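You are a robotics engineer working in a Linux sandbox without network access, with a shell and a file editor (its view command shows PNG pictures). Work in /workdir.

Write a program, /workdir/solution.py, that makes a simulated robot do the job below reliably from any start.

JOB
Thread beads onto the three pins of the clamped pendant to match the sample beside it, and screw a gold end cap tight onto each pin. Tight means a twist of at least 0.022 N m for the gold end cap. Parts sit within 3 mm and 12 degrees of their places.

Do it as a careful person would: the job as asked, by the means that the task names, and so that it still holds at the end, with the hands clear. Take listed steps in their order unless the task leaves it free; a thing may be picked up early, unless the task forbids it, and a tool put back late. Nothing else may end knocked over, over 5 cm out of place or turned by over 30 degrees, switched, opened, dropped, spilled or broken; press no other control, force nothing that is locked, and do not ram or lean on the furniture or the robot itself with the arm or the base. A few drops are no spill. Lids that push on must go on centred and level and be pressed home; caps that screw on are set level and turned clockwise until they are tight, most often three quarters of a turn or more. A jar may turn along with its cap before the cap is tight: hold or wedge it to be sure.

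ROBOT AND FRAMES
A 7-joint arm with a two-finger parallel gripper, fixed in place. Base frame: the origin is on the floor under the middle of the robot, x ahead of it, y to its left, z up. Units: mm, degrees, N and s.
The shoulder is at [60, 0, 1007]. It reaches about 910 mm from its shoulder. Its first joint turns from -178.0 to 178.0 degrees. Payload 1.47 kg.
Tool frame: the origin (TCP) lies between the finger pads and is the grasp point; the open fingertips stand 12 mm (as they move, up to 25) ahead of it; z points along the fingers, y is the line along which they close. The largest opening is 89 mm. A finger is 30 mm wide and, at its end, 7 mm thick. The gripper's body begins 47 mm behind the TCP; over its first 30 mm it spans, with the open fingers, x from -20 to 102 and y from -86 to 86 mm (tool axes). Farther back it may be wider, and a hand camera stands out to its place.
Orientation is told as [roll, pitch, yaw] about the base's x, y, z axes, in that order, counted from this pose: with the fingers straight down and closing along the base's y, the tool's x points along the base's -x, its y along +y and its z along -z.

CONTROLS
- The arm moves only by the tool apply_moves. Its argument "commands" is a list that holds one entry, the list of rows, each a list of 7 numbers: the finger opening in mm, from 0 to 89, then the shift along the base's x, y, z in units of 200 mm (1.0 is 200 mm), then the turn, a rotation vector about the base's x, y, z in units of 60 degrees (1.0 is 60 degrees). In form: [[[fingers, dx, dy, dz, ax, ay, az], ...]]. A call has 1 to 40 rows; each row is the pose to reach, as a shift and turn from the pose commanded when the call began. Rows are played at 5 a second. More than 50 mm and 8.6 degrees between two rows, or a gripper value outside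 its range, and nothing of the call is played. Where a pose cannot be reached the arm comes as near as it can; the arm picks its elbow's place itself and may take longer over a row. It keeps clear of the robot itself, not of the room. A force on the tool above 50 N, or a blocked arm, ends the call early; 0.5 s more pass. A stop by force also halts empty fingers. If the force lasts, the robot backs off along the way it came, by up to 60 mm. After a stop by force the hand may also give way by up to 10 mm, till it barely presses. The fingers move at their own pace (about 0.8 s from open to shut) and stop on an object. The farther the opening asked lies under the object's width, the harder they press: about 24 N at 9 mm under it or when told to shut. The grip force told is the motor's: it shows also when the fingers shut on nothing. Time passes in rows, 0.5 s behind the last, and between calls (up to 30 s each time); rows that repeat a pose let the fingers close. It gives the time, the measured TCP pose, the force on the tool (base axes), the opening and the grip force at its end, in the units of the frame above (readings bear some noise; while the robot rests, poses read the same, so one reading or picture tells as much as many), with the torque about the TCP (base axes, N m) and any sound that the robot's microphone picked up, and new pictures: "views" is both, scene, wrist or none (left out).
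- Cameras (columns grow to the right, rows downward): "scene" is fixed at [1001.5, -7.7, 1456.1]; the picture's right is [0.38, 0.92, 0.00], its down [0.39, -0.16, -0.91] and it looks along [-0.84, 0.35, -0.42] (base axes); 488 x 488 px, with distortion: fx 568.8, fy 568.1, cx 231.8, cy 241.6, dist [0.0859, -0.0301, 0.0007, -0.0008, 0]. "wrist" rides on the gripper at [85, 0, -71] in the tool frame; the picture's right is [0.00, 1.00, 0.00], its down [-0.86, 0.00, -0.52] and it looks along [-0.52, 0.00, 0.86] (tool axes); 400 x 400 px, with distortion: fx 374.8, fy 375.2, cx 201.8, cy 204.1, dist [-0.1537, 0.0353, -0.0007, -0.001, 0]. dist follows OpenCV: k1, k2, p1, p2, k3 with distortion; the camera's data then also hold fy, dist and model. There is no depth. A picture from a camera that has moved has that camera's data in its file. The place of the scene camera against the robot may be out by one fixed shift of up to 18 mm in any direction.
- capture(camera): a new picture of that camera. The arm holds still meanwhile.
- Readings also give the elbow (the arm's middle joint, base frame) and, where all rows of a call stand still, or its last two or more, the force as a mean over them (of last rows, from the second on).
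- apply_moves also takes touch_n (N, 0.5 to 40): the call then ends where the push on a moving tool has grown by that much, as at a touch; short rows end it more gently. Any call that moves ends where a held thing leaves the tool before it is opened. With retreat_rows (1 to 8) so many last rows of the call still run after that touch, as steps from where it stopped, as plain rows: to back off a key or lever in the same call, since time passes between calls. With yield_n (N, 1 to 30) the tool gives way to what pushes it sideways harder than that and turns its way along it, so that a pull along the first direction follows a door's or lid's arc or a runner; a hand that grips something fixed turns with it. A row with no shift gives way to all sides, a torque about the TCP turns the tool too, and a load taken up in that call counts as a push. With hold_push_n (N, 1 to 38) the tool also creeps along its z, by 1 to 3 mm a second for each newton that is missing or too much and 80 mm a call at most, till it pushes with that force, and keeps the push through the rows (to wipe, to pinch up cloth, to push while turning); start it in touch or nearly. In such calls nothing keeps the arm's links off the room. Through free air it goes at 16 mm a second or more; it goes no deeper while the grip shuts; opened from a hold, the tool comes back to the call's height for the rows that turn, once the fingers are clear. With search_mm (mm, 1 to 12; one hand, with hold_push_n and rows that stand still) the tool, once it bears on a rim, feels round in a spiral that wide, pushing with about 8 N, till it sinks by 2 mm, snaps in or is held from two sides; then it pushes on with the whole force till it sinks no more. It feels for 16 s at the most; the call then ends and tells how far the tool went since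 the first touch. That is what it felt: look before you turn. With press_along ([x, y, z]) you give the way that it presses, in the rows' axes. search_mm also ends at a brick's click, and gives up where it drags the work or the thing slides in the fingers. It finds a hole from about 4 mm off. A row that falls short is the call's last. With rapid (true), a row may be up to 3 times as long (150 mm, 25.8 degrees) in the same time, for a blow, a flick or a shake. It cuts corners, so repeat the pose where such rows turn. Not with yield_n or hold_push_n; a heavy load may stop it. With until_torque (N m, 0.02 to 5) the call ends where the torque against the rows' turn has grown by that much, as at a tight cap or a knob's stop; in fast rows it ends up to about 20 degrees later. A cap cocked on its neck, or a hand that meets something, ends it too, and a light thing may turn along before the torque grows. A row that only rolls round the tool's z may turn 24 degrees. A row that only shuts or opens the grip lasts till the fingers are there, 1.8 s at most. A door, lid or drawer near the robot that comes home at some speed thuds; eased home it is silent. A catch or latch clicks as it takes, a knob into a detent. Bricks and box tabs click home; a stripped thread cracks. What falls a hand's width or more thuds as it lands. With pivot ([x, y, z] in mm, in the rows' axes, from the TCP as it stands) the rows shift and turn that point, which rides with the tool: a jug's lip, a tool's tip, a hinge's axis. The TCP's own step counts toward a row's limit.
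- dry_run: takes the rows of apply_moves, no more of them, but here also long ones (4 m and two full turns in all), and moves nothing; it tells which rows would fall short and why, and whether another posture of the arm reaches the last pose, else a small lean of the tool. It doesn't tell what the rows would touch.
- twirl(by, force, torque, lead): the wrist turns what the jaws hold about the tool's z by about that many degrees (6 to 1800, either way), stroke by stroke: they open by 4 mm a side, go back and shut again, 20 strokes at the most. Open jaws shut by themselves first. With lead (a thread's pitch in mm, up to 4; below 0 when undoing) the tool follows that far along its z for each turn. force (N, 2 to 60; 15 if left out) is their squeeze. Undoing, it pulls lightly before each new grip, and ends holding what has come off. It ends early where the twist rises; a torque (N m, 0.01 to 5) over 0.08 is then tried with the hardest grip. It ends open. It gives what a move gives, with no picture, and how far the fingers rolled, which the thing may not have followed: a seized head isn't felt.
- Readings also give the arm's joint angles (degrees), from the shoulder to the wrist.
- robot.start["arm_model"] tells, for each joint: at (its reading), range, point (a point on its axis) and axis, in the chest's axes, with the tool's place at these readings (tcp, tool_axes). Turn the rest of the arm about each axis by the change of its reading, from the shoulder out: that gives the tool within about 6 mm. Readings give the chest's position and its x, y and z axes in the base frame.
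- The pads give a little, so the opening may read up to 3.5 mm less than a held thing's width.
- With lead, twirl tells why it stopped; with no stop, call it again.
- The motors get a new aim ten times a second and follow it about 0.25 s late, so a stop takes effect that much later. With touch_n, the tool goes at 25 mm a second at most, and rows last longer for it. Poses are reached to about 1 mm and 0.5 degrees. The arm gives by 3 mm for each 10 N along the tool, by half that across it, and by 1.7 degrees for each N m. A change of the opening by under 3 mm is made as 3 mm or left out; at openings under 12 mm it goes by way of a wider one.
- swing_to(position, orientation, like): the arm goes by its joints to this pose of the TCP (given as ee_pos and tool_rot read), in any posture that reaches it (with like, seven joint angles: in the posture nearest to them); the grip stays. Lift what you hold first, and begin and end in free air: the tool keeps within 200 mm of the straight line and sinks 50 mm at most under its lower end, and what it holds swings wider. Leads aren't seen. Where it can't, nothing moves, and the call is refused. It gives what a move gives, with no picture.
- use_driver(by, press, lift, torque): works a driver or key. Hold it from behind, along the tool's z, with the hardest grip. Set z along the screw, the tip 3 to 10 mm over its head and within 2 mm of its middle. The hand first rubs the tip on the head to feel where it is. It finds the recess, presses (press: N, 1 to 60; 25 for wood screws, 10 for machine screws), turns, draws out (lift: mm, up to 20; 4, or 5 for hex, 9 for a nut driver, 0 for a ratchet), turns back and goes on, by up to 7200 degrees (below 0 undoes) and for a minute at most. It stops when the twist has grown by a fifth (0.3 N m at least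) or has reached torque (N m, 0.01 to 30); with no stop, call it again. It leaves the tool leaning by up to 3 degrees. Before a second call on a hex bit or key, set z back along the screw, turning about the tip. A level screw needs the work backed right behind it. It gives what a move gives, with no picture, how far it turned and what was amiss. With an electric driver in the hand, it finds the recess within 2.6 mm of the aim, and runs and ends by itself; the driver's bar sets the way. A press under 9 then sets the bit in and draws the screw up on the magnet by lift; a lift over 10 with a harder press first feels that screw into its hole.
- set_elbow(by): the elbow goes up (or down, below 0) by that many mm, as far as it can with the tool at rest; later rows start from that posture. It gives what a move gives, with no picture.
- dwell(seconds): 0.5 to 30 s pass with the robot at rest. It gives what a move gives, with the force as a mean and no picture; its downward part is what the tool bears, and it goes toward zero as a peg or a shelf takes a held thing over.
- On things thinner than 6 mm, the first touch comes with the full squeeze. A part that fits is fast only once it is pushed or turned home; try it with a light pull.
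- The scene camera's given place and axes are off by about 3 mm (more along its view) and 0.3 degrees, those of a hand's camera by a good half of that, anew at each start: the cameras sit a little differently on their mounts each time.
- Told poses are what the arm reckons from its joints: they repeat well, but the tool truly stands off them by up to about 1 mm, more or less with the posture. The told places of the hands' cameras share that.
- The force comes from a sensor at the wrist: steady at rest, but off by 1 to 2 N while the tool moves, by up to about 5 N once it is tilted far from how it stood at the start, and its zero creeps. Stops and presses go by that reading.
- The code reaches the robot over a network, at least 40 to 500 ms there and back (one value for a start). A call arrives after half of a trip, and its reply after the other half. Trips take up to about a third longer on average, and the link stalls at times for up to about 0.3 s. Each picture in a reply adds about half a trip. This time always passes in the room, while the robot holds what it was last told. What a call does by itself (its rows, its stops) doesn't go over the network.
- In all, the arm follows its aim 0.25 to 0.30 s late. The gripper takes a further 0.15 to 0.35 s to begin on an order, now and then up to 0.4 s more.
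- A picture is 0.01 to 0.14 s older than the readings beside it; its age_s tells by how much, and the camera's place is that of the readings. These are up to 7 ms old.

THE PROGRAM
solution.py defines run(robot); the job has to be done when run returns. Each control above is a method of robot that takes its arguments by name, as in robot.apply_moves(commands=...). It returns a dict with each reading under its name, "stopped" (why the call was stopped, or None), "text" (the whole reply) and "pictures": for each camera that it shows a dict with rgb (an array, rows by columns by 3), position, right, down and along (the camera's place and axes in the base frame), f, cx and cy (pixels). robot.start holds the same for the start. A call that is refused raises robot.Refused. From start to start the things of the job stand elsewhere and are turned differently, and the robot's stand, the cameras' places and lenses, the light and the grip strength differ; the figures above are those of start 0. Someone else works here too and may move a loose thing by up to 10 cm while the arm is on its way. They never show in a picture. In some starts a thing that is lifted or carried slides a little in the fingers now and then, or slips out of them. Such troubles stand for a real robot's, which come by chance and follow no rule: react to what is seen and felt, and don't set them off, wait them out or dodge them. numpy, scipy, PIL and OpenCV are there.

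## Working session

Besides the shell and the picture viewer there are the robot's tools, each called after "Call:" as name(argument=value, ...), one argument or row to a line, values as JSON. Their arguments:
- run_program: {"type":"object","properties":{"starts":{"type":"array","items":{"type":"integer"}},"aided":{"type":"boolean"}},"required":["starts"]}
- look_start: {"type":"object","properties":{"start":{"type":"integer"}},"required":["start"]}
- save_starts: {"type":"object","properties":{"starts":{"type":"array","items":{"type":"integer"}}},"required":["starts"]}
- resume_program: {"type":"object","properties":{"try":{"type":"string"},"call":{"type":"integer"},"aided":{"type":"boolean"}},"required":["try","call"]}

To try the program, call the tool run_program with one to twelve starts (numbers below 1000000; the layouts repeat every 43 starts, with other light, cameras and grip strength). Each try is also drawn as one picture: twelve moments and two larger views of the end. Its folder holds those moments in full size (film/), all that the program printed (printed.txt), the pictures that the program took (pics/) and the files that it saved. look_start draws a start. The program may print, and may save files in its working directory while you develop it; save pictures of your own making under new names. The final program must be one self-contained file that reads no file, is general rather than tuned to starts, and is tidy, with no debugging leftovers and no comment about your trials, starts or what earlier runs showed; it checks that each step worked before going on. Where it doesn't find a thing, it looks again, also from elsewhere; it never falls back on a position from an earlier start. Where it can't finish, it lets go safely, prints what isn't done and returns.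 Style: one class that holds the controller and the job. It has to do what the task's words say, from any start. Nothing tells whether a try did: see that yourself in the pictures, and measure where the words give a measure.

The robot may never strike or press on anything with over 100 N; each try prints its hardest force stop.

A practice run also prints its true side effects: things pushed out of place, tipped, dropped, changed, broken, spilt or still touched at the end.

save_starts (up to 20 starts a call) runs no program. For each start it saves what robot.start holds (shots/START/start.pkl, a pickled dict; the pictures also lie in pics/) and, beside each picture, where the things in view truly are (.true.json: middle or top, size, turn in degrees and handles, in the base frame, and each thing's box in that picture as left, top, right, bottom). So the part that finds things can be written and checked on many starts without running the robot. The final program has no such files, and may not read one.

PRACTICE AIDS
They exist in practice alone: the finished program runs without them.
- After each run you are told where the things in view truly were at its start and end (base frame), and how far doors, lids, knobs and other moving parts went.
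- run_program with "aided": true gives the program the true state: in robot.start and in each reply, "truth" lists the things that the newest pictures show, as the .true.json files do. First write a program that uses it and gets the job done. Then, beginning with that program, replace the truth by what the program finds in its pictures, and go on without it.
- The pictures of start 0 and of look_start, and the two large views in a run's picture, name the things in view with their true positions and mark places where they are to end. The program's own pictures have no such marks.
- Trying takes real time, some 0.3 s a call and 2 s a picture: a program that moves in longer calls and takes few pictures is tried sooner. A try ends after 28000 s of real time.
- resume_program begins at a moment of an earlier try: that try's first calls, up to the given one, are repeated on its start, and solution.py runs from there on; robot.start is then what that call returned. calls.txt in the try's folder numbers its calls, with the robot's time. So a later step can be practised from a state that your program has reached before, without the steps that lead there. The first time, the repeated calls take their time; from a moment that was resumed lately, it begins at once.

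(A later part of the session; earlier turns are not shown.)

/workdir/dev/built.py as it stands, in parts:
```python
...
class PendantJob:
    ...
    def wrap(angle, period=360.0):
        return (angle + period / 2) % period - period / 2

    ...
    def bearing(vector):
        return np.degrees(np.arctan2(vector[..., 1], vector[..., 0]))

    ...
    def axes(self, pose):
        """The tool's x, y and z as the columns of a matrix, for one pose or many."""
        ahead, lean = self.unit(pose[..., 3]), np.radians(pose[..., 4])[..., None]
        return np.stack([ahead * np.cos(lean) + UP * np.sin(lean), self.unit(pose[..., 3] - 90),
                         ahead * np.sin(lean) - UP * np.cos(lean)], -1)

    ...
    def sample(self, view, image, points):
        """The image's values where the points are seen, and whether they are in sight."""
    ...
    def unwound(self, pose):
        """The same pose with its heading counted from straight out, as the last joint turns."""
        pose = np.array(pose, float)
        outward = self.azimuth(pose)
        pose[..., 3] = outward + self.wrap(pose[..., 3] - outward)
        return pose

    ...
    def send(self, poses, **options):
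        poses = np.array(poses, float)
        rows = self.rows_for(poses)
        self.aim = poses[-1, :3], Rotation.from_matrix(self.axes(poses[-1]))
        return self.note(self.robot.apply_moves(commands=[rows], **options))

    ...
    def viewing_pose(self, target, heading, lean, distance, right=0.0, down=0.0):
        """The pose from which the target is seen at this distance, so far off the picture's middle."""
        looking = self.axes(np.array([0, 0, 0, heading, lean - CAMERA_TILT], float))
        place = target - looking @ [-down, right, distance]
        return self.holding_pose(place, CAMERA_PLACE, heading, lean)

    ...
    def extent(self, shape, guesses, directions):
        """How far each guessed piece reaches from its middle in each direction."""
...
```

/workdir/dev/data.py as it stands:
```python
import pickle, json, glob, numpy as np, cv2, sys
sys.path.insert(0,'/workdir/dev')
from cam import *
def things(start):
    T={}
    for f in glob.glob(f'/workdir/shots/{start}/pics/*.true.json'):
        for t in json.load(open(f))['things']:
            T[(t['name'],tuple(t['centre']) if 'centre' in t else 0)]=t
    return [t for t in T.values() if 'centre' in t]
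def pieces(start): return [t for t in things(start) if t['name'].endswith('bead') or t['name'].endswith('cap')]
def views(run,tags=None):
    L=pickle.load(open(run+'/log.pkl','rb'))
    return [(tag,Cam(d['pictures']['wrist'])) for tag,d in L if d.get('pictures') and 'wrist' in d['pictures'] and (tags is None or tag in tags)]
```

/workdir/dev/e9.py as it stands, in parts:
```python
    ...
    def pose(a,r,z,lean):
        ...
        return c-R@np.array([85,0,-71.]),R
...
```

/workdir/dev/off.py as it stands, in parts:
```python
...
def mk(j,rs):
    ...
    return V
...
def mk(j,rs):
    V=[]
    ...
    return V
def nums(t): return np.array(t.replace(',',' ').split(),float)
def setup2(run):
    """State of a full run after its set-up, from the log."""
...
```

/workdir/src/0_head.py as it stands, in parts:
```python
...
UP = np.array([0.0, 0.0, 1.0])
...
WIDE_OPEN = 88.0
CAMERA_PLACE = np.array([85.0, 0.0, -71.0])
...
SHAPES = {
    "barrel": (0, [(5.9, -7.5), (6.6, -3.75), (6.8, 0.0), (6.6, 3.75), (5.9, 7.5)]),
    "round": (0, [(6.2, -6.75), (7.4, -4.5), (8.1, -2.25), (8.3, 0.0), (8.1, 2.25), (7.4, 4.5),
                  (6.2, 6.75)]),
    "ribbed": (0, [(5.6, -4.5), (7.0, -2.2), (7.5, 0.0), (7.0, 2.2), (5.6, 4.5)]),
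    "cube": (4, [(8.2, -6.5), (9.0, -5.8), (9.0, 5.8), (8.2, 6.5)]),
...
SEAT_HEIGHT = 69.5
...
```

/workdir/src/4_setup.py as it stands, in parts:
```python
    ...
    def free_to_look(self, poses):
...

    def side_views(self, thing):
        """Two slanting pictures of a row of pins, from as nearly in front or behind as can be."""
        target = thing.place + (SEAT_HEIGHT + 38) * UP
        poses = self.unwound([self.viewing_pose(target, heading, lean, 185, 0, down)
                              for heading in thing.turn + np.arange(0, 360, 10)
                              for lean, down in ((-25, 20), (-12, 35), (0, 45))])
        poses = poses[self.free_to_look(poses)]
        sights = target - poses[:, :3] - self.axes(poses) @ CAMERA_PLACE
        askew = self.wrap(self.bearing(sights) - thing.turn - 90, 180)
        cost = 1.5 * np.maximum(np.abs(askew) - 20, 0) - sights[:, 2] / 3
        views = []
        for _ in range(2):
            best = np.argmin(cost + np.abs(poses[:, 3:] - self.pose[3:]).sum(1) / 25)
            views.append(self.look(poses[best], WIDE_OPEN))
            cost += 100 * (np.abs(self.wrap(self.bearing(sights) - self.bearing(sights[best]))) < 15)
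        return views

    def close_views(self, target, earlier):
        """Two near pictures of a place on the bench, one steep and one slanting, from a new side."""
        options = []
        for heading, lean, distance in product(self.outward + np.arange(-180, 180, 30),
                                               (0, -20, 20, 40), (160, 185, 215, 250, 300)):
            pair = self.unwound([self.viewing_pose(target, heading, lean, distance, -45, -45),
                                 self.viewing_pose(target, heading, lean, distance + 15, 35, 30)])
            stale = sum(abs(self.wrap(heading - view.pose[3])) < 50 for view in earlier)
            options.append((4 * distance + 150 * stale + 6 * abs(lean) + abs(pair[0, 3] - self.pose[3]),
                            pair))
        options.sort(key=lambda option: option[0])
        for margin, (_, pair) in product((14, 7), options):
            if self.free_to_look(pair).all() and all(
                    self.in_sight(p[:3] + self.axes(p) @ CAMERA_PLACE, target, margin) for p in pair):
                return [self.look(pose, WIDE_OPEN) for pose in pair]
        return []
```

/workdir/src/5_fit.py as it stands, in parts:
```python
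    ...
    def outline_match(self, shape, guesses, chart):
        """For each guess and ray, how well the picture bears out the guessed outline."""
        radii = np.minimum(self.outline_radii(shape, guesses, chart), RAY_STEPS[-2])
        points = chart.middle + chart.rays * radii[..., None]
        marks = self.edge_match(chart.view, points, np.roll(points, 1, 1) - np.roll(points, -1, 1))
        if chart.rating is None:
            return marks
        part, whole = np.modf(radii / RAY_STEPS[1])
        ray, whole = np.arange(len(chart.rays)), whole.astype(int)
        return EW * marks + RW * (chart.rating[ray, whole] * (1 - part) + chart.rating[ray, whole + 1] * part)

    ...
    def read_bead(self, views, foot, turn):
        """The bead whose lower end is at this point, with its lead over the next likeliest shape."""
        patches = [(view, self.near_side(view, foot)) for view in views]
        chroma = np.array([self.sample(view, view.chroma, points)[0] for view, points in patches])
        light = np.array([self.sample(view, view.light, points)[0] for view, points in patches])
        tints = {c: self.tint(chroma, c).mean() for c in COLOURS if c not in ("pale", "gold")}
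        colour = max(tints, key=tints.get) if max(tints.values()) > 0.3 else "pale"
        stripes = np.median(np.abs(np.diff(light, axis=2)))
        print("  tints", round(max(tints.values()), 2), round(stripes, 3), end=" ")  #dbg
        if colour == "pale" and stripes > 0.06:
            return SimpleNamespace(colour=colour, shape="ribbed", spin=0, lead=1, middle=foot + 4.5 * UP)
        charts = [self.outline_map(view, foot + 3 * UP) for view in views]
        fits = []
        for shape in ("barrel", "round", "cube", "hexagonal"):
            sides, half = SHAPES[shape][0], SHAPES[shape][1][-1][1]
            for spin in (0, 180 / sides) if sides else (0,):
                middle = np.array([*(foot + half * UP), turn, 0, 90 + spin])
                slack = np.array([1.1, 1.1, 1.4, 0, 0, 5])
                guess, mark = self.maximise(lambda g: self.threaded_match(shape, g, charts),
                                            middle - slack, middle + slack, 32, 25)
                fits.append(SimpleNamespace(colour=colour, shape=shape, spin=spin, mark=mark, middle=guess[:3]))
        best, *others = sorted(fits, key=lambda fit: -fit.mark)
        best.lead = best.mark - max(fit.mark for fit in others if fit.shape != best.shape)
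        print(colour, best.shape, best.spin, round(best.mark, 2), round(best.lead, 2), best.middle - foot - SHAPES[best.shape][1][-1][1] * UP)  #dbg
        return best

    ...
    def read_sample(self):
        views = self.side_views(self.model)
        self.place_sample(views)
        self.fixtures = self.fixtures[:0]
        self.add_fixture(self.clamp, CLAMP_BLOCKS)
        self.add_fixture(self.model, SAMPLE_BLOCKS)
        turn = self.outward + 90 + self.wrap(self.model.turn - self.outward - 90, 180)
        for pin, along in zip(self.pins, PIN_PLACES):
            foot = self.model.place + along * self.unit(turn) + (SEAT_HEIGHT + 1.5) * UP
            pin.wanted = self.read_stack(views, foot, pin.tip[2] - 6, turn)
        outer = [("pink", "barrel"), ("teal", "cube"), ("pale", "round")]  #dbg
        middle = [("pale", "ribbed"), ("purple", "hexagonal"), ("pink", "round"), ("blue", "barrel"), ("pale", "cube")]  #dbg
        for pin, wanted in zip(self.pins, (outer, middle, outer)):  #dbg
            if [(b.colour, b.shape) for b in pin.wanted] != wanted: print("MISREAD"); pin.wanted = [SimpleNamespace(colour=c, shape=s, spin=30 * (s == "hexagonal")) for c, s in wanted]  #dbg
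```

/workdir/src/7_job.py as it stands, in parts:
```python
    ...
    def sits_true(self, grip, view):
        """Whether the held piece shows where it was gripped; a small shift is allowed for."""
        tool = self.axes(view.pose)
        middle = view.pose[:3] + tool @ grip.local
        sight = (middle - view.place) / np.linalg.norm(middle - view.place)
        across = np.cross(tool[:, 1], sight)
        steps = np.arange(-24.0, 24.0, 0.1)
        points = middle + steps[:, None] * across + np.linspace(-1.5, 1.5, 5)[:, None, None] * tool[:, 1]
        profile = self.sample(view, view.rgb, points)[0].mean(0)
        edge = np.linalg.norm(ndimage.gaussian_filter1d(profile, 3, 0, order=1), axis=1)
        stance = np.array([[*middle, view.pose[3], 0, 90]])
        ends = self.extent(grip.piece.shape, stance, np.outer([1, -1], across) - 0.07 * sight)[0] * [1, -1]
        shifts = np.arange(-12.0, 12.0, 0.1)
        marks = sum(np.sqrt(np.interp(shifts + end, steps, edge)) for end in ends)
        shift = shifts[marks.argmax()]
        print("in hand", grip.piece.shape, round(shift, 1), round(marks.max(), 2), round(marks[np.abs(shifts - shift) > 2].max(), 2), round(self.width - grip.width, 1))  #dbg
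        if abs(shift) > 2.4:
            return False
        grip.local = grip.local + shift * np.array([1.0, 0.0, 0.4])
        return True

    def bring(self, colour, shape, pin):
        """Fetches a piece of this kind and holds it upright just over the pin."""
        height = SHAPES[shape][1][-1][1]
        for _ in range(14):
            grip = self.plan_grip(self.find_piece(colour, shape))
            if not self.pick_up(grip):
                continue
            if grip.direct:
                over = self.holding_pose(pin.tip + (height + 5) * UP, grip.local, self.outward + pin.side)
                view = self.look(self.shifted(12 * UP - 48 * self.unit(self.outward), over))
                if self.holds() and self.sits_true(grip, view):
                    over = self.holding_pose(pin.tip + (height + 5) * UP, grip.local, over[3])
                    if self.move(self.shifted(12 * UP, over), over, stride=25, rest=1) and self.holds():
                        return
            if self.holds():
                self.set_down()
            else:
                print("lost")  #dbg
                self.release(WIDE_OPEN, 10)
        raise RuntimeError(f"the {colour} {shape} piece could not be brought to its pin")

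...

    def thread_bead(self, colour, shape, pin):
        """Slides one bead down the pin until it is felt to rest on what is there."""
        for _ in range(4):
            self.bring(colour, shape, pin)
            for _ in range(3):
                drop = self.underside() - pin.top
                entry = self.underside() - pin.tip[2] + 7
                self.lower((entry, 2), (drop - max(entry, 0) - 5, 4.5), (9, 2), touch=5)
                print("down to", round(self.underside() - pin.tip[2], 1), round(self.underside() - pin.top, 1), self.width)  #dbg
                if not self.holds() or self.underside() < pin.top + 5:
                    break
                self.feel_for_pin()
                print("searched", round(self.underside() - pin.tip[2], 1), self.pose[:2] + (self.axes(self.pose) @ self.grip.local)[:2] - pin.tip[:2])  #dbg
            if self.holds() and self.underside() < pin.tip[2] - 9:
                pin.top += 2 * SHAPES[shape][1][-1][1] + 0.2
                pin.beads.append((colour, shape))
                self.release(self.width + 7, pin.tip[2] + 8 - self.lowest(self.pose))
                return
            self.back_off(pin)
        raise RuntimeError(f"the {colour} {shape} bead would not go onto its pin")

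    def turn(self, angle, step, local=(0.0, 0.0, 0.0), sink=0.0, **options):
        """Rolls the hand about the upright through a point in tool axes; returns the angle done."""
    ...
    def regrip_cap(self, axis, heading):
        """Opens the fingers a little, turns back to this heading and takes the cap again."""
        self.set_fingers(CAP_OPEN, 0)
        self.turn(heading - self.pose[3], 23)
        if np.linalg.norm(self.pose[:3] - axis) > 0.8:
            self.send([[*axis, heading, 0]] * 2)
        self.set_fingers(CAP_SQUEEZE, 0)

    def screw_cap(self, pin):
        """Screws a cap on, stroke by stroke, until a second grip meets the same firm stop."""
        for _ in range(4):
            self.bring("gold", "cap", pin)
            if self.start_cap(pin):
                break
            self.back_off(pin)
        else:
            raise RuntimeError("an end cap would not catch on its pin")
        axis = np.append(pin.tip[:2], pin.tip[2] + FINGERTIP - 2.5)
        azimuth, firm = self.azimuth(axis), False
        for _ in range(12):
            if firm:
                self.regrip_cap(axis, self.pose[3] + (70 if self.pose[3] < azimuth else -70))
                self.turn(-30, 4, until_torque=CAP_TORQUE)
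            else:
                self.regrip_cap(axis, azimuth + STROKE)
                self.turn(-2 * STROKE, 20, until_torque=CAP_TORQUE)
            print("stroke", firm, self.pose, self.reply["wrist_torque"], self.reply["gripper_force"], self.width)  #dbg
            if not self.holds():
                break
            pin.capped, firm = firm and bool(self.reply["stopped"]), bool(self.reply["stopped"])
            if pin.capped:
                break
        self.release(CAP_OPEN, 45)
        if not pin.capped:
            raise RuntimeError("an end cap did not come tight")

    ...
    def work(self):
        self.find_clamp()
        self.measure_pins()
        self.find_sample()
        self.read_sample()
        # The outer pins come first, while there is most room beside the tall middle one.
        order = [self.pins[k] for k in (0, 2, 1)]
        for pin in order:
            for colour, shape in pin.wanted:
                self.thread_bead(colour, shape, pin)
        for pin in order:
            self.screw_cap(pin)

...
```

```bash
cd /workdir; cat dev/build.sh dev/hook.py dev/r2.py dev/off.py dev/t18.py dev/t17.py; ls runs | tail -20
```

```text
#!/bin/bash
# build.sh runner.py  -> development solution.py ;  build.sh final -> clean solution.py
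cd /workdir
if [ "$1" = final ]; then cat src/*.py src/run.txt | grep -v '#dbg' > solution.py
else cat src/*.py dev/hook.py dev/$1 > solution.py; fi
python -m py_compile solution.py && wc -l solution.py


class Tap:
    """Development wrapper: keeps every picture and a short line for every call."""
    def __init__(s, robot):
        import pickle
        s.r, s.start, s.Refused, s.pics, s.tag, s.n = robot, robot.start, robot.Refused, [], '', 0
        s.truth, s.most, s.longest, s.t0 = None, 600, 1100, robot.start['clock']
        s.f = open('calls.log', 'w', buffering=1)
        s.pk = open('views.pkl', 'wb')
        np.set_printoptions(suppress=True, linewidth=200, precision=2)
        global print
        print = s.say
    def say(s, *a):
        s.f.write('# ' + ' '.join(str(x) for x in a) + '\n')
    def keep(s, picture, pose, opening):
        import pickle, sys
        fr = sys._getframe(3); names = []
        while fr and fr.f_code.co_name != 'run':
            names.append(fr.f_code.co_name); fr = fr.f_back
        pickle.dump(dict(picture=picture, pose=np.array(pose), opening=opening, tag=names, call=s.n, truth=s.truth, state=dict(mount=s.job.mount.copy(), cast=s.job.cast, bench=s.job.bench)), s.pk); s.pk.flush()
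        s.pics.append(0); s.say('view', len(s.pics) - 1, names[:2])
    def __getattr__(s, name):
        def call(**kw):
            if s.n > s.most or s.job.reply['clock'] - s.t0 > s.longest: raise KeyboardInterrupt('watchdog')
            d = getattr(s.r, name)(**kw); s.n += 1
            o = {k: v for k, v in kw.items() if k not in ('commands', 'views')}
            if 'ee_pos' in d:
                extra = ' '.join(l for l in d['text'].split('\n') if ':' not in l or l.split(':')[0] not in ('clock','ee_pos','tool_rot','contact_force','wrist_torque','gripper_width','gripper_force','joint angles','elbow','chest position','chest axes'))
                if 'joints allow' in extra: extra = extra[:extra.index('joints allow')] + extra[extra.index('joints allow'):].partition(']')[2]
                s.f.write(f"{s.n} {name[:5]} {len(kw['commands'][0]) if 'commands' in kw else ''} {o or ''} t={d['clock']} p={d['ee_pos']} r={d['tool_rot']} F={d['contact_force']} T={d['wrist_torque']} w={d['gripper_width']}/{d['gripper_force']} j={[round(x) for x in d['joint angles']]} e={round(d['elbow'][2])} {(d['stopped'] or '')[:90]} {extra.replace(d['stopped'] or '~', '')[:200]}\n")
                s.truth = d.get('truth') or s.truth
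                for t in (d.get('truth') or []) if d.get('pictures') else []:
                    if 'centre' in t and t['name'].endswith(('bead', 'cap')):
                        R = (Rotation.from_euler('xyz', d['tool_rot'], degrees=True) * Rotation.from_quat([0, 1, 0, 0])).as_matrix()
                        l = (np.array(t['centre']) - d['ee_pos']) @ R
                        if np.linalg.norm(l[:2]) < 16: s.f.write(f"#T {t['name']} {t['centre']} local {l.round(1)} yaw {t['yaw']} tilt {t['tilt']}\n")
            else:
                s.f.write(f"{s.n} {name} {d.get('text','')[:300] if name!='capture' else ''}\n")
            return d
        return call


def run(robot):
    import builtins
    j = PendantJob(Tap(robot))
    j.robot.job = j
    try: j.run()
    except KeyboardInterrupt: builtins.print('WATCHDOG')
    finally: builtins.print([l.strip() for l in open('calls.log') if l.startswith(('# Done', '# Not', '# Pin'))], j.reply['clock'])
# offline access to the program's class
import glob, pickle, sys, time, numpy as np, cv2
from data import things, pieces
src=''.join(open(f).read() for f in sorted(glob.glob('/workdir/src/*.py')))
exec(compile(src,'/workdir/dev/built.py','exec')); open('/workdir/dev/built.py','w').write(src)
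np.set_printoptions(suppress=True,linewidth=170,precision=2)
def pose_of(d):
    R=Rotation.from_euler('xyz',d['tool_rot'],degrees=True).as_matrix()@np.diag([-1.,1,-1])
    return np.array([*d['ee_pos'],np.degrees(np.arctan2(R[0,1],-R[1,1])),np.degrees(np.arctan2(R[2,0],-R[2,2]))])
def blank():
    j=PendantJob.__new__(PendantJob); j.cast=np.zeros(2,np.float32); j.mount=np.zeros(6); j.shoulder=np.array([60,0,1007.]); j.bench=942.; return j
def load(j,run,tags=None):
    V=[];last=None
    for tag,d in pickle.load(open(run+'/log.pkl','rb')):
        if 'ee_pos' in d: last=d
        if d.get('pictures') and 'wrist' in d['pictures'] and (tags is None or tag in tags):
            v=j.add_view(d['pictures']['wrist'],pose_of(last),last['gripper_width']); v.tag=tag; V.append(v)
    return V
def show(ims,cols,size=None,name='m'):
    ims=[np.clip(i,0,255).astype(np.uint8) for i in ims]; ims=[i if i.ndim==3 else np.dstack([i]*3) for i in ims]
    if size: ims=[cv2.resize(i,(size,size),interpolation=cv2.INTER_CUBIC if size>i.shape[0] else cv2.INTER_AREA) for i in ims]
    while len(ims)%cols: ims.append(ims[0]*0)
    cv2.imwrite(f'/workdir/view/{name}.png',np.vstack([np.hstack(ims[k:k+cols]) for k in range(0,len(ims),cols)])[:,:,::-1])
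class Nil:
    def keep(s,*a): pass
def records(run):
    f=open(run+'/views.pkl','rb'); out=[]
    while True:
        try: out.append(pickle.load(f))
        except EOFError: return out
_blank=blank
def blank():
    j=_blank(); j.robot=Nil(); j.fixtures=np.empty((0,3)); j.spots=[]; j.random=np.random.default_rng(0); return j
def mk(j,rs):
    V=[j.add_view(r['picture'],r['pose'],r['opening']) for r in rs]
    for v,r in zip(V,rs): v.tag=r['tag']
    return V
import re, json, os
def setup(run):
    """Replays the set-up of a run offline; gives the job and the close-view pairs."""
    rs=records(run); j=blank(); log=open(run+'/calls.log').read()
    m=re.search(r'# clamp namespace\(match=\S+ turn=np.float64\((.*?)\), place=array\(\[(.*?)\]',log)
    j.clamp=SimpleNamespace(turn=float(m[1]),place=np.array(eval(m[2]),float)); j.bench=j.clamp.place[2]
    j.outward=j.azimuth(j.clamp.place)+j.wrap(j.clamp.turn+90-j.azimuth(j.clamp.place),180)
    j.balance_colours(mk(j,[r for r in rs if 'find_clamp' in r['tag']]))
    import io,contextlib
    with contextlib.redirect_stdout(io.StringIO()): j.fit_pins(mk(j,[r for r in rs if 'measure_pins' in r['tag']]))
    j.add_fixture(j.clamp,CLAMP_BLOCKS)
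    m=re.findall(r'# sample namespace\(match=\S+ turn=np.float64\((.*?)\), place=array\(\[(.*?)\]',log)[-1]
    j.model=SimpleNamespace(turn=float(m[0]),place=np.array(eval(m[1]),float)); j.add_fixture(j.model,SAMPLE_BLOCKS)
    j.log=log; j.rs=rs
    return j
def pairs(j):
    out=[]
    for m in re.finditer(r'# spot (\w+) \[(.*?)\] (\S+)\n((?:(?!# spot).*\n)*)',j.log):
        ks=[int(k) for k in re.findall(r'# view (\d+)',m[4])]
        if 'travel short' in m[4] or len(ks)<2: continue
        out.append((SimpleNamespace(colour=m[1],place=np.array(m[2].split(),float),strength=float(m[3])),ks[:2]))
    return out
def overlay(j,fit,view,size=160,half=16):
    mid=fit.guess[:3]; ch=j.outline_map(view,mid,fit.spot.colour); s=375/np.linalg.norm(mid-view.place); c=j.project(view,mid); k=size/(2*half*s)
    M=np.array([[k,0,size/2-k*c[0]],[0,k,size/2-k*c[1]]]); im=cv2.warpAffine(view.rgb,M,(size,size),flags=cv2.INTER_CUBIC); im=np.clip(im*(190/np.percentile(im,97)),0,255).astype(np.uint8)
    P=mid+ch.rays*j.outline_radii(fit.shape,fit.guess[None],ch)[0][:,None]
    for p in j.project(view,P)@M[:,:2].T+M[:,2]: cv2.circle(im,(int(p[0]*8),int(p[1]*8)),4,(0,255,0),-1,cv2.LINE_AA,3)
    m,a,f,o=(v[0] for v in j.stances(fit.guess[None])); e=m+a*np.sign(a@-ch.sight)*(SHAPES[fit.shape][1][-1][1]-BORE_SINK)
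    for t in np.arange(0,6.28,0.52):
        p=j.project(view,e+BORE_RADIUS*(f*np.cos(t)+o*np.sin(t)))@M[:,:2].T+M[:,2]; cv2.circle(im,(int(p[0]*8),int(p[1]*8)),4,(255,255,0),-1,cv2.LINE_AA,3)
    return im

import io, contextlib
def quiet(): return contextlib.redirect_stdout(io.StringIO())
def mk(j,rs):
    V=[]
    for r in rs:
        if 'state' in r and not getattr(j,'fixed',False): j.mount,j.cast=r['state']['mount'],r['state']['cast']
        v=j.add_view(r['picture'],r['pose'],r['opening']); v.tag=r['tag']; v.truth=r.get('truth'); V.append(v)
    return V
def nums(t): return np.array(t.replace(',',' ').split(),float)
def setup2(run):
    """State of a full run after its set-up, from the log."""
    run=run if '/' in run else '/workdir/runs/'+run
    rs=records(run); j=blank(); log=open(run+'/calls.log').read(); j.log=log; j.rs=rs
    st=[r for r in rs if 'survey' in r['tag']][0]['state']; j.mount,j.cast,j.bench=st['mount'],st['cast'],st['bench']
    feet=nums(re.findall(r'# pins \[(.*?)\]',log)[-1]).reshape(3,3)
    j.outward=j.bearing(feet[2]-feet[0])-90; j.outward=j.azimuth(feet[1])+j.wrap(j.outward-j.azimuth(feet[1])); j.feet=feet
    j.clamp=SimpleNamespace(turn=j.outward+90,place=np.append(feet[1,:2],j.bench)); j.add_fixture(j.clamp,CLAMP_BLOCKS)
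    m=re.findall(r'# sample namespace\(match=\S+ turn=np.float64\((.*?)\), place=array\(\[(.*?)\]',log)[-1]
    j.model=SimpleNamespace(turn=float(m[0]),place=nums(m[1])); j.add_fixture(j.model,SAMPLE_BLOCKS)
    j.overview=mk(j,[r for r in rs if 'find_sample' in r['tag']]); j.pose=j.overview[-1].pose
    return j
import off; off.EW=0.5; off.RW=0.7
from off import *
for run in sys.argv[1:]:
    j=setup2(run); j.pins=[SimpleNamespace(tip=np.append(f[:2],j.bench+h)) for f,h in zip(j.feet,(118.3,140,118.3))]
    V=mk(j,[r for r in j.rs if 'side_views' in r['tag']][:2]); j.side_views=lambda *a:V
    print(run); j.read_sample()
from off import *
j=setup2('017_start40'); ims=[]
for r in j.rs:
    if r['tag'][0]=='bring' or r['tag'][0]=='pick_up':
        v=mk(j,[r])[0]; tool=j.axes(v.pose); c=j.project(v,v.pose[:3]+tool@[0,0,20 if r['tag'][0]=='bring' else 42])
        im=cv2.getRectSubPix(v.rgb,(110,110),tuple(map(float,c))); ims.append(im*200/np.percentile(im,97))
show(ims,6,260)
013_start40
013_start6
013_start8
014_start11
014_start2
014_start21
014_start23
014_start3
014_start39
014_start4
014_start40
015_start21
016_start2
016_start21
016_start39
016_start40
017_start0
017_start2
017_start40
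017_start5
```

```bash
cd /workdir; sed -i 's/return EW \* marks + RW \* (/return 0.5 * marks + 0.7 * (/' src/5_fit.py; cd dev; python t17.py; grep -h '^# in hand\|^# down to\|^# searched\|^# hover\|^# gripped' ../runs/017_start40/calls.log | head -60
```

```text
# hover [-0.3  -0.19] 0.87
# gripped [-5.86 -0.   19.29] 13.6
# in hand barrel [-2.85  0.08 -1.08] 1.04 0.0
# hover [ 0.26 -0.74] 0.81
# gripped [ 0.35  0.   18.61] 12.9
# in hand barrel [-0.48  0.18 -1.78] 0.71 0.0
# down to -48.8 0.7 12.9
# hover [ 0.19 -0.21] 0.95
# gripped [-2.9  -0.   19.88] 13.1
# in hand cube [ -1.85   0.15 -11.51] 0.59 0.0
# down to -33.7 0.8 13.1
# hover [0.55 0.69] 0.63
# gripped [ 0.15 -0.   19.54] 14.7
# in hand round [-0.64  0.31 -2.45] 0.74 -0.1999999999999993
# down to -20.7 1.0 14.5
# hover [0.82 1.66] 0.89
# gripped [-3.28  0.   19.01] 12.9
# in hand barrel [ 1.01  0.49 -1.85] 0.68 0.0
# down to -48.0 1.5 12.9
# hover [-0.79 -0.04] 0.99
# gripped [ 3.27  0.   20.06] 13.1
# in hand cube [ 2.    0.02 -7.38] 0.48 0.0
# down to -33.2 1.3 13.1
# hover [-0.18  0.38] 0.72
# gripped [-6.05 -0.   20.13] 14.5
# in hand round [ 2.25  0.41 -3.43] 0.69 0.0
# down to -20.4 1.3 14.5
# hover [0.03 0.18] 0.57
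# gripped [ 0.49 -0.   22.36] 14.0
# in hand ribbed [ -0.72  -0.7  -16.51] 0.48 0.0
# hover [-0.75  0.69] 0.49
# gripped [ 0.29  0.   21.66] 14.0
# in hand ribbed [  0.69  -0.57 -16.29] 0.46 0.0
# hover [0.9 0. ] 0.82
# gripped [ 0.25 -0.   24.17] 14.5
# hover [-0.6  -0.31] 0.43
# gripped [-0.07 -0.   21.94] 13.6
# in hand ribbed [  2.5   -0.7  -12.23] 0.51 0.0
# down to -0.4 70.1 13.6
# searched -62.5 [ 0.2  -2.04]
# down to -67.5 3.0 13.6
```

View /workdir/view/m.png

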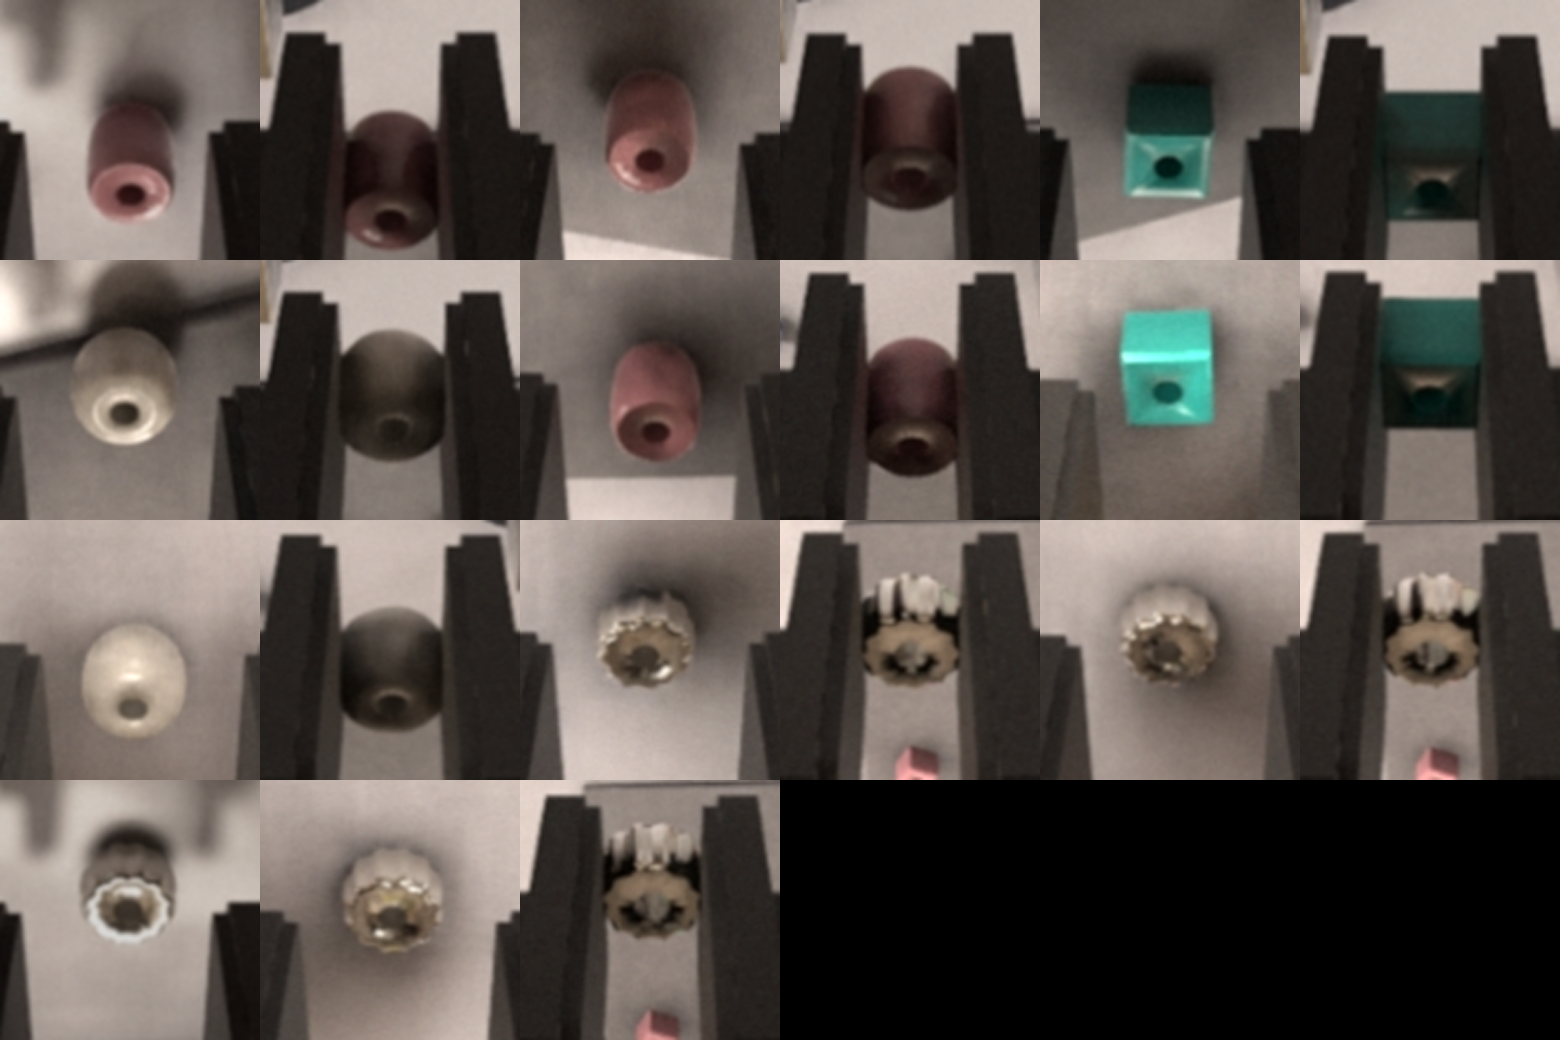

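```bash
cd /workdir; python - <<'E'
import re
p='src/7_job.py'; s=open(p).read()
a=s.index("        profile = self.sample(view, view.rgb, points)[0].mean(0)"); b=s.index("        shift = shifts[marks.argmax()]")
s=s[:a]+'''        strip = np.log(self.sample(view, view.rgb, points)[0] + 12)
        edge = np.linalg.norm(ndimage.gaussian_filter1d(strip, 3, 1, order=1), axis=2).mean(0)
        rough = np.tanh(edge / 0.015)
        edge = np.tanh(edge / 0.03) * (0.5 + 0.5 * edge / ndimage.maximum_filter1d(edge + 1e-6, 15))
        stance = np.array([[*middle, view.pose[3], 0, 90]])
        ends = self.extent(grip.piece.shape, stance, np.outer([1, -1], across) - 0.07 * sight)[0] * [1, -1]
        shifts = np.arange(-10.0, 10.0, 0.1)
        marks = -0.03 * np.abs(shifts)
        for end in ends:
            beyond = shifts[:, None] + end + np.sign(end) * np.arange(1.5, 4.0, 0.5)
            marks += np.interp(shifts + end, steps, edge) - np.interp(beyond, steps, rough).mean(1)
'''+s[b:]
open(p,'w').write(s)
E
cd dev; cat > t23.py <<'E'
from off import *
for run in sys.argv[1:]:
    j=setup2(run); j.width=0
    for m in re.finditer(r'# gripped \[([^\]]*)\] \S+\n(?:[^#].*\n|#T.*\n)*# view (\d+) \[\'bring.*\n(?:[^#].*\n|#T.*\n)*# in hand (\w+)',j.log):
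        v=mk(j,[j.rs[int(m[2])]])[0]; g=SimpleNamespace(local=nums(m[1]),piece=SimpleNamespace(shape=m[3]),width=0)
        tool=j.axes(v.pose); T=[(np.array(t['centre'])-v.pose[:3])@tool for t in v.truth or [] if 'centre' in t and t['name'].endswith(('bead','cap'))]
        T=[l for l in T if np.linalg.norm(l[:2])<16]
        l0=g.local.copy(); j.sits_true(g,v); print('      ',l0,g.local,T)
E
python t23.py 017_start40 017_start0 017_start2 017_start5 | head -120
```

```text
in hand barrel -1.8 1.33 0.18 0
       [-5.86 -0.   19.29] [-7.66 -0.   18.57] [array([-7.2 , -0.26, 18.2 ])]
in hand barrel -0.3 1.49 -0.04 0
       [ 0.35  0.   18.61] [ 0.05  0.   18.49] [array([ 1.43, -0.51, 18.31])]
in hand cube -1.2 1.59 0.08 0
       [-2.9  -0.   19.88] [-4.1 -0.  19.4] [array([-2.93,  0.39, 18.89])]
in hand round 0.4 0.78 0.4 0
       [ 0.15 -0.   19.54] [ 0.55  0.   19.7 ] [array([ 0.3, -0.3, 19.1])]
in hand barrel 0.7 1.43 -0.08 0
       [-3.28  0.   19.01] [-2.58  0.   19.29] [array([-3.93,  0.23, 19.11])]
in hand cube 1.2 1.55 0.25 0
       [ 3.27  0.   20.06] [ 4.47  0.   20.54] [array([ 2.43,  0.1 , 20.11])]
in hand round 0.9 0.66 0.44 0
       [-6.05 -0.   20.13] [-5.15  0.   20.49] [array([-4.57, -0.48, 20.28])]
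in hand ribbed 0.4 1.36 0.34 0
       [ 0.49 -0.   22.36] [ 0.89  0.   22.52] [array([-1.74, -0.49, 23.5 ])]
in hand ribbed 1.4 1.37 0.36 0
       [ 0.29  0.   21.66] [ 1.69  0.   22.22] [array([-0.64, -0.5 , 23.  ])]
in hand ribbed 2.7 1.05 -0.1 0
       [-0.07 -0.   21.94] [-0.07 -0.   21.94] [array([ 2.4 , -0.12, 21.8 ])]
```

```bash
cd /workdir; python - <<'E'
p='src/7_job.py'; s=open(p).read()
s=s.replace('''        if abs(shift) > 2.4:
            return False
        grip.local = grip.local + shift * np.array([1.0, 0.0, 0.4])
''','''        if abs(shift) > 3.0:
            return False
        grip.local = grip.local + shift * np.array([0.8, 0.0, 0.3])
''')
s=s.replace('''    def bring(self, colour, shape, pin):
        """Fetches a piece of this kind and holds it upright just over the pin."""
        height = SHAPES[shape][1][-1][1]
''','''    def bring(self, colour, shape, pin, spin=0.0):
        """Fetches a piece of this kind and holds it upright just over the pin."""
        height = SHAPES[shape][1][-1][1]
        # Only at the tall middle pin is there room for the hand to stand askew to the row.
        heading = self.outward + pin.side - (spin if pin is self.pins[1] else 0)
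''')
s=s.replace("grip.local, self.outward + pin.side)\n","grip.local, heading)\n").replace("grip.local, over[3])\n","grip.local, heading)\n")
s=s.replace('''    def thread_bead(self, colour, shape, pin):
        """Slides one bead down the pin until it is felt to rest on what is there."""
        for _ in range(4):
            self.bring(colour, shape, pin)
''','''    def thread_bead(self, bead, pin):
        """Slides one bead down the pin until it is felt to rest on what is there."""
        colour, shape = bead.colour, bead.shape
        for _ in range(4):
            self.bring(colour, shape, pin, bead.spin)
''')
s=s.replace('''            for colour, shape in pin.wanted:
                self.thread_bead(colour, shape, pin)
''','''            for bead in pin.wanted:
                self.thread_bead(bead, pin)
''')
open(p,'w').write(s)
p='src/4_setup.py'; s=open(p).read()
a=s.index("    def side_views(self, thing):"); b=s.index("    def close_views(")
s=s[:a]+'''    def side_views(self, thing, angles, earlier=()):
        """Slanting pictures of a row of pins, from about these angles off its front or back."""
        target = thing.place + (SEAT_HEIGHT + 38) * UP
        poses = self.unwound([self.viewing_pose(target, heading, lean, 175, 0, down)
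                              for heading in thing.turn + np.arange(0, 360, 6)
                              for lean, down in ((-25, 20), (-12, 35), (0, 45))])
        poses = poses[self.free_to_look(poses)]
        sights = target - poses[:, :3] - self.axes(poses) @ CAMERA_PLACE
        askew = self.wrap(self.bearing(sights) - thing.turn - 90, 180)
        views = list(earlier)
        for angle in angles:
            stale = sum(np.abs(self.wrap(self.bearing(sights) - self.bearing(target - view.place))) < 10
                        for view in views)
            cost = (1.5 * np.abs(askew - angle) + 3 * np.maximum(np.abs(askew) - 45, 0) + 40 * stale
                    - sights[:, 2] / 3 + np.abs(poses[:, 3:] - self.pose[3:]).sum(1) / 15)
            views.append(self.look(poses[cost.argmin()], WIDE_OPEN))
        return views

'''+s[b:]
open(p,'w').write(s)
p='src/5_fit.py'; s=open(p).read()
s=s.replace("        views = self.side_views(self.model)\n","        views = self.side_views(self.model, (-35, 0, 35))\n        views = self.side_views(self.model, (25, 10, -20), views)\n")
s=s.replace("stripes > 0.06","stripes > 0.045")
open(p,'w').write(s)
E
dev/build.sh r2.py; cd dev; python - <<'E'
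from off import *
for run in ('017_start0','017_start2','017_start5','017_start40'):
    j=setup2(run)
    def look(p,o): 
        j.pose=p; pl=p[:3]+j.axes(p)@CAMERA_PLACE; print(p, round(j.wrap(j.bearing(j.model.place-pl)-j.model.turn-90),0)); return SimpleNamespace(place=pl)
    j.look=look; print(run)
    v=j.side_views(j.model,(-35,0,35)); j.side_views(j.model,(25,10,-20),v)
E
```

```text
1354 solution.py
017_start0
[ 463.56   76.11 1099.75   42.    -25.  ] 0.0
[ 390.4    10.23 1099.75 -138.    -25.  ] -180.0
[ 390.4    10.23 1099.75 -138.    -25.  ] -180.0
[ 463.56   76.11 1099.75   42.    -25.  ] 0.0
[ 463.56   76.11 1099.75   42.    -25.  ] 0.0
[ 390.4    10.23 1099.75 -138.    -25.  ] -180.0
017_start2
[ 435.73  125.7  1100.25   46.    -25.  ] 0.0
[ 367.35   54.88 1100.25 -134.    -25.  ] -180.0
[ 367.35   54.88 1100.25 -134.    -25.  ] -180.0
[ 435.73  125.7  1100.25   46.    -25.  ] 0.0
[ 435.73  125.7  1100.25   46.    -25.  ] 0.0
[ 367.35   54.88 1100.25 -134.    -25.  ] -180.0
017_start5
[ 473.09  167.38 1100.15   30.    -25.  ] 0.0
[ 473.09  167.38 1100.15   30.    -25.  ] 0.0
[ 473.09  167.38 1100.15   30.    -25.  ] 0.0
[ 473.09  167.38 1100.15   30.    -25.  ] 0.0
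[ 473.09  167.38 1100.15   30.    -25.  ] 0.0
[ 473.09  167.38 1100.15   30.    -25.  ] 0.0
017_start40
[ 438.66 -255.53 1099.85  -14.    -25.  ] 0.0
[ 343.14 -231.71 1099.85 -194.    -25.  ] -180.0
[ 343.14 -231.71 1099.85 -194.    -25.  ] -180.0
[ 438.66 -255.53 1099.85  -14.    -25.  ] 0.0
[ 438.66 -255.53 1099.85  -14.    -25.  ] 0.0
[ 343.14 -231.71 1099.85 -194.    -25.  ] -180.0
```

```bash
cd /workdir; python - <<'E'
p='src/4_setup.py'; s=open(p).read()
s=s.replace('''lean, 175, 0, down)
                              for heading in thing.turn + np.arange(0, 360, 6)
''','''lean, distance, 0, down)
                              for heading in thing.turn + np.arange(0, 360, 9)
                              for distance in (178, 190, 205, 225)
''')
s=s.replace('''                    - sights[:, 2] / 3 + np.abs(poses[:, 3:] - self.pose[3:]).sum(1) / 15)
''','''                    + np.linalg.norm(sights, axis=1) / 2 - sights[:, 2] / 3
                    + np.abs(poses[:, 3:] - self.pose[3:]).sum(1) / 15)
''')
open(p,'w').write(s)
E
dev/build.sh r2.py; cd dev; python - <<'E'
from off import *
for run in ('017_start0','017_start2','017_start5','017_start40'):
    j=setup2(run)
    def look(p,o): 
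        j.pose=p; pl=p[:3]+j.axes(p)@CAMERA_PLACE; print(p, round(j.wrap(j.bearing(j.model.place-pl)-j.model.turn-90),0), np.linalg.norm(j.model.place+107*UP-pl).round()); return SimpleNamespace(place=pl)
    j.look=look; print(run)
    v=j.side_views(j.model,(-35,0,35)); j.side_views(j.model,(25,10,-20),v)
E
```

```text
1356 solution.py
017_start0
[ 488.3    49.62 1108.14    6.    -25.  ] -36.0 191.0
[ 465.41   77.77 1101.43   42.    -25.  ] 0.0 179.0
[ 439.8   103.48 1108.14   78.    -25.  ] 36.0 191.0
[ 457.81   96.57 1108.14   60.    -25.  ] 18.0 191.0
[ 394.44    2.98 1101.43 -129.    -25.  ] -171.0 179.0
[ 370.65   18.09 1108.14 -156.    -25.  ] 162.0 191.0
017_start2
[ 462.26  101.   1108.64   10.    -25.  ] -36.0 191.0
[ 437.46  127.49 1101.93   46.    -25.  ] 0.0 179.0
[ 410.12  151.35 1108.64   82.    -25.  ] 36.0 191.0
[ 428.57  145.71 1108.64   64.    -25.  ] 18.0 191.0
[ 371.88   47.93 1101.93 -125.    -25.  ] -171.0 179.0
[ 347.1    61.34 1108.64 -152.    -25.  ] 162.0 191.0
017_start5
[ 491.78  136.32 1108.54   -6.    -25.  ] -36.0 191.0
[ 475.24  168.63 1101.83   30.    -25.  ] 0.0 179.0
[ 455.54  199.1  1108.54   66.    -25.  ] 36.0 191.0
[ 471.72  188.59 1108.54   48.    -25.  ] 18.0 191.0
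[ 390.27  110.23 1101.83 -141.    -25.  ] -171.0 179.0
[ 490.77  155.59 1108.54   12.    -25.  ] -18.0 191.0
017_start40
[ 430.53 -290.85 1108.24  -50.    -25.  ] -36.0 191.0
[ 441.07 -256.13 1101.53  -14.    -25.  ] 0.0 179.0
[ 448.07 -220.52 1108.24   22.    -25.  ] 36.0 191.0
[ 452.41 -239.32 1108.24    4.    -25.  ] 18.0 191.0
[ 339.39 -239.11 1101.53 -185.    -25.  ] -171.0 179.0
[ 343.3  -223.42 1101.53 -203.    -25.  ] 171.0 179.0
```

```bash
cd /workdir; python - <<'E'
p='src/7_job.py'; s=open(p).read()
s=s.replace('''    def bring(self, colour, shape, pin, spin=0.0):
        """Fetches a piece of this kind and holds it upright just over the pin."""
        height = SHAPES[shape][1][-1][1]
        # Only at the tall middle pin is there room for the hand to stand askew to the row.
        heading = self.outward + pin.side - (spin if pin is self.pins[1] else 0)
''','''    def bring(self, colour, shape, pin, heading):
        """Fetches a piece of this kind and holds it upright just over the pin."""
        height = SHAPES[shape][1][-1][1]
''')
s=s.replace('''        for _ in range(4):
            self.bring(colour, shape, pin, bead.spin)
''','''        # Only at the tall middle pin is there room for the hand to stand askew to the row.
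        heading = self.outward + pin.side - (bead.spin if pin is self.pins[1] else 0)
        for _ in range(4):
            self.bring(colour, shape, pin, heading)
''')
s=s.replace('''self.bring("gold", "cap", pin)''','''self.bring("gold", "cap", pin, self.outward + 90)''')
s=s.replace('''        self.turn(heading - self.pose[3], 23)
        if np.linalg.norm(self.pose[:3] - axis) > 0.8:
            self.send([[*axis, heading, 0]] * 2)
''','''        if np.linalg.norm(self.pose[:3] - axis) > 1.0:
            self.send([[*axis, self.pose[3], 0]] * 2)
        self.turn(heading - self.pose[3], 23)
''')
open(p,'w').write(s)
E
dev/build.sh r2.py; grep -v '^#' runs/017_start40/calls.log | tail -1 | cut -c1-100; grep -v '^#' runs/017_start40/calls.log | awk '{print $1,$2,$3,$4,$5}' | sed -n '1~10p'
```

```text
1356 solution.py
206 apply 1  t=499.7 p=[382.3, -191.3, 1177.9] r=[-0.2, 31.0, 179.6] F=[-0.2, -0.2, 0.0] T=[0.03, -0
1 swing {'position': [462.68400574388846, 94.44444622955157,
11 apply 3 t=28.5 p=[400.9,
21 apply 6 t=50.3 p=[373.5,
31 apply 2 t=83.0 p=[495.1,
41 apply 10 {'touch_n': 4}
51 apply 9 t=129.9 p=[362.0,
61 apply 15 t=156.1 p=[483.2,
71 apply 15 t=181.2 p=[409.2,
81 apply 6 t=203.7 p=[306.6,
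91 apply 1 t=227.2 p=[412.2,
101 apply 15 {'touch_n': 5}
111 apply 16 {'touch_n': 3.0}
121 apply 16 {'touch_n': 3.0}
131 apply 9 {'touch_n': 4}
141 apply 12 t=353.0 p=[488.5,
151 apply 3 {'hold_push_n': 4,
161 apply 6 t=405.9 p=[374.9,
171 apply 4 t=426.8 p=[382.7,
181 apply 7 t=449.5 p=[304.2,
191 apply 6 t=473.2 p=[374.9,
201 apply 4 t=492.2 p=[381.9,
```

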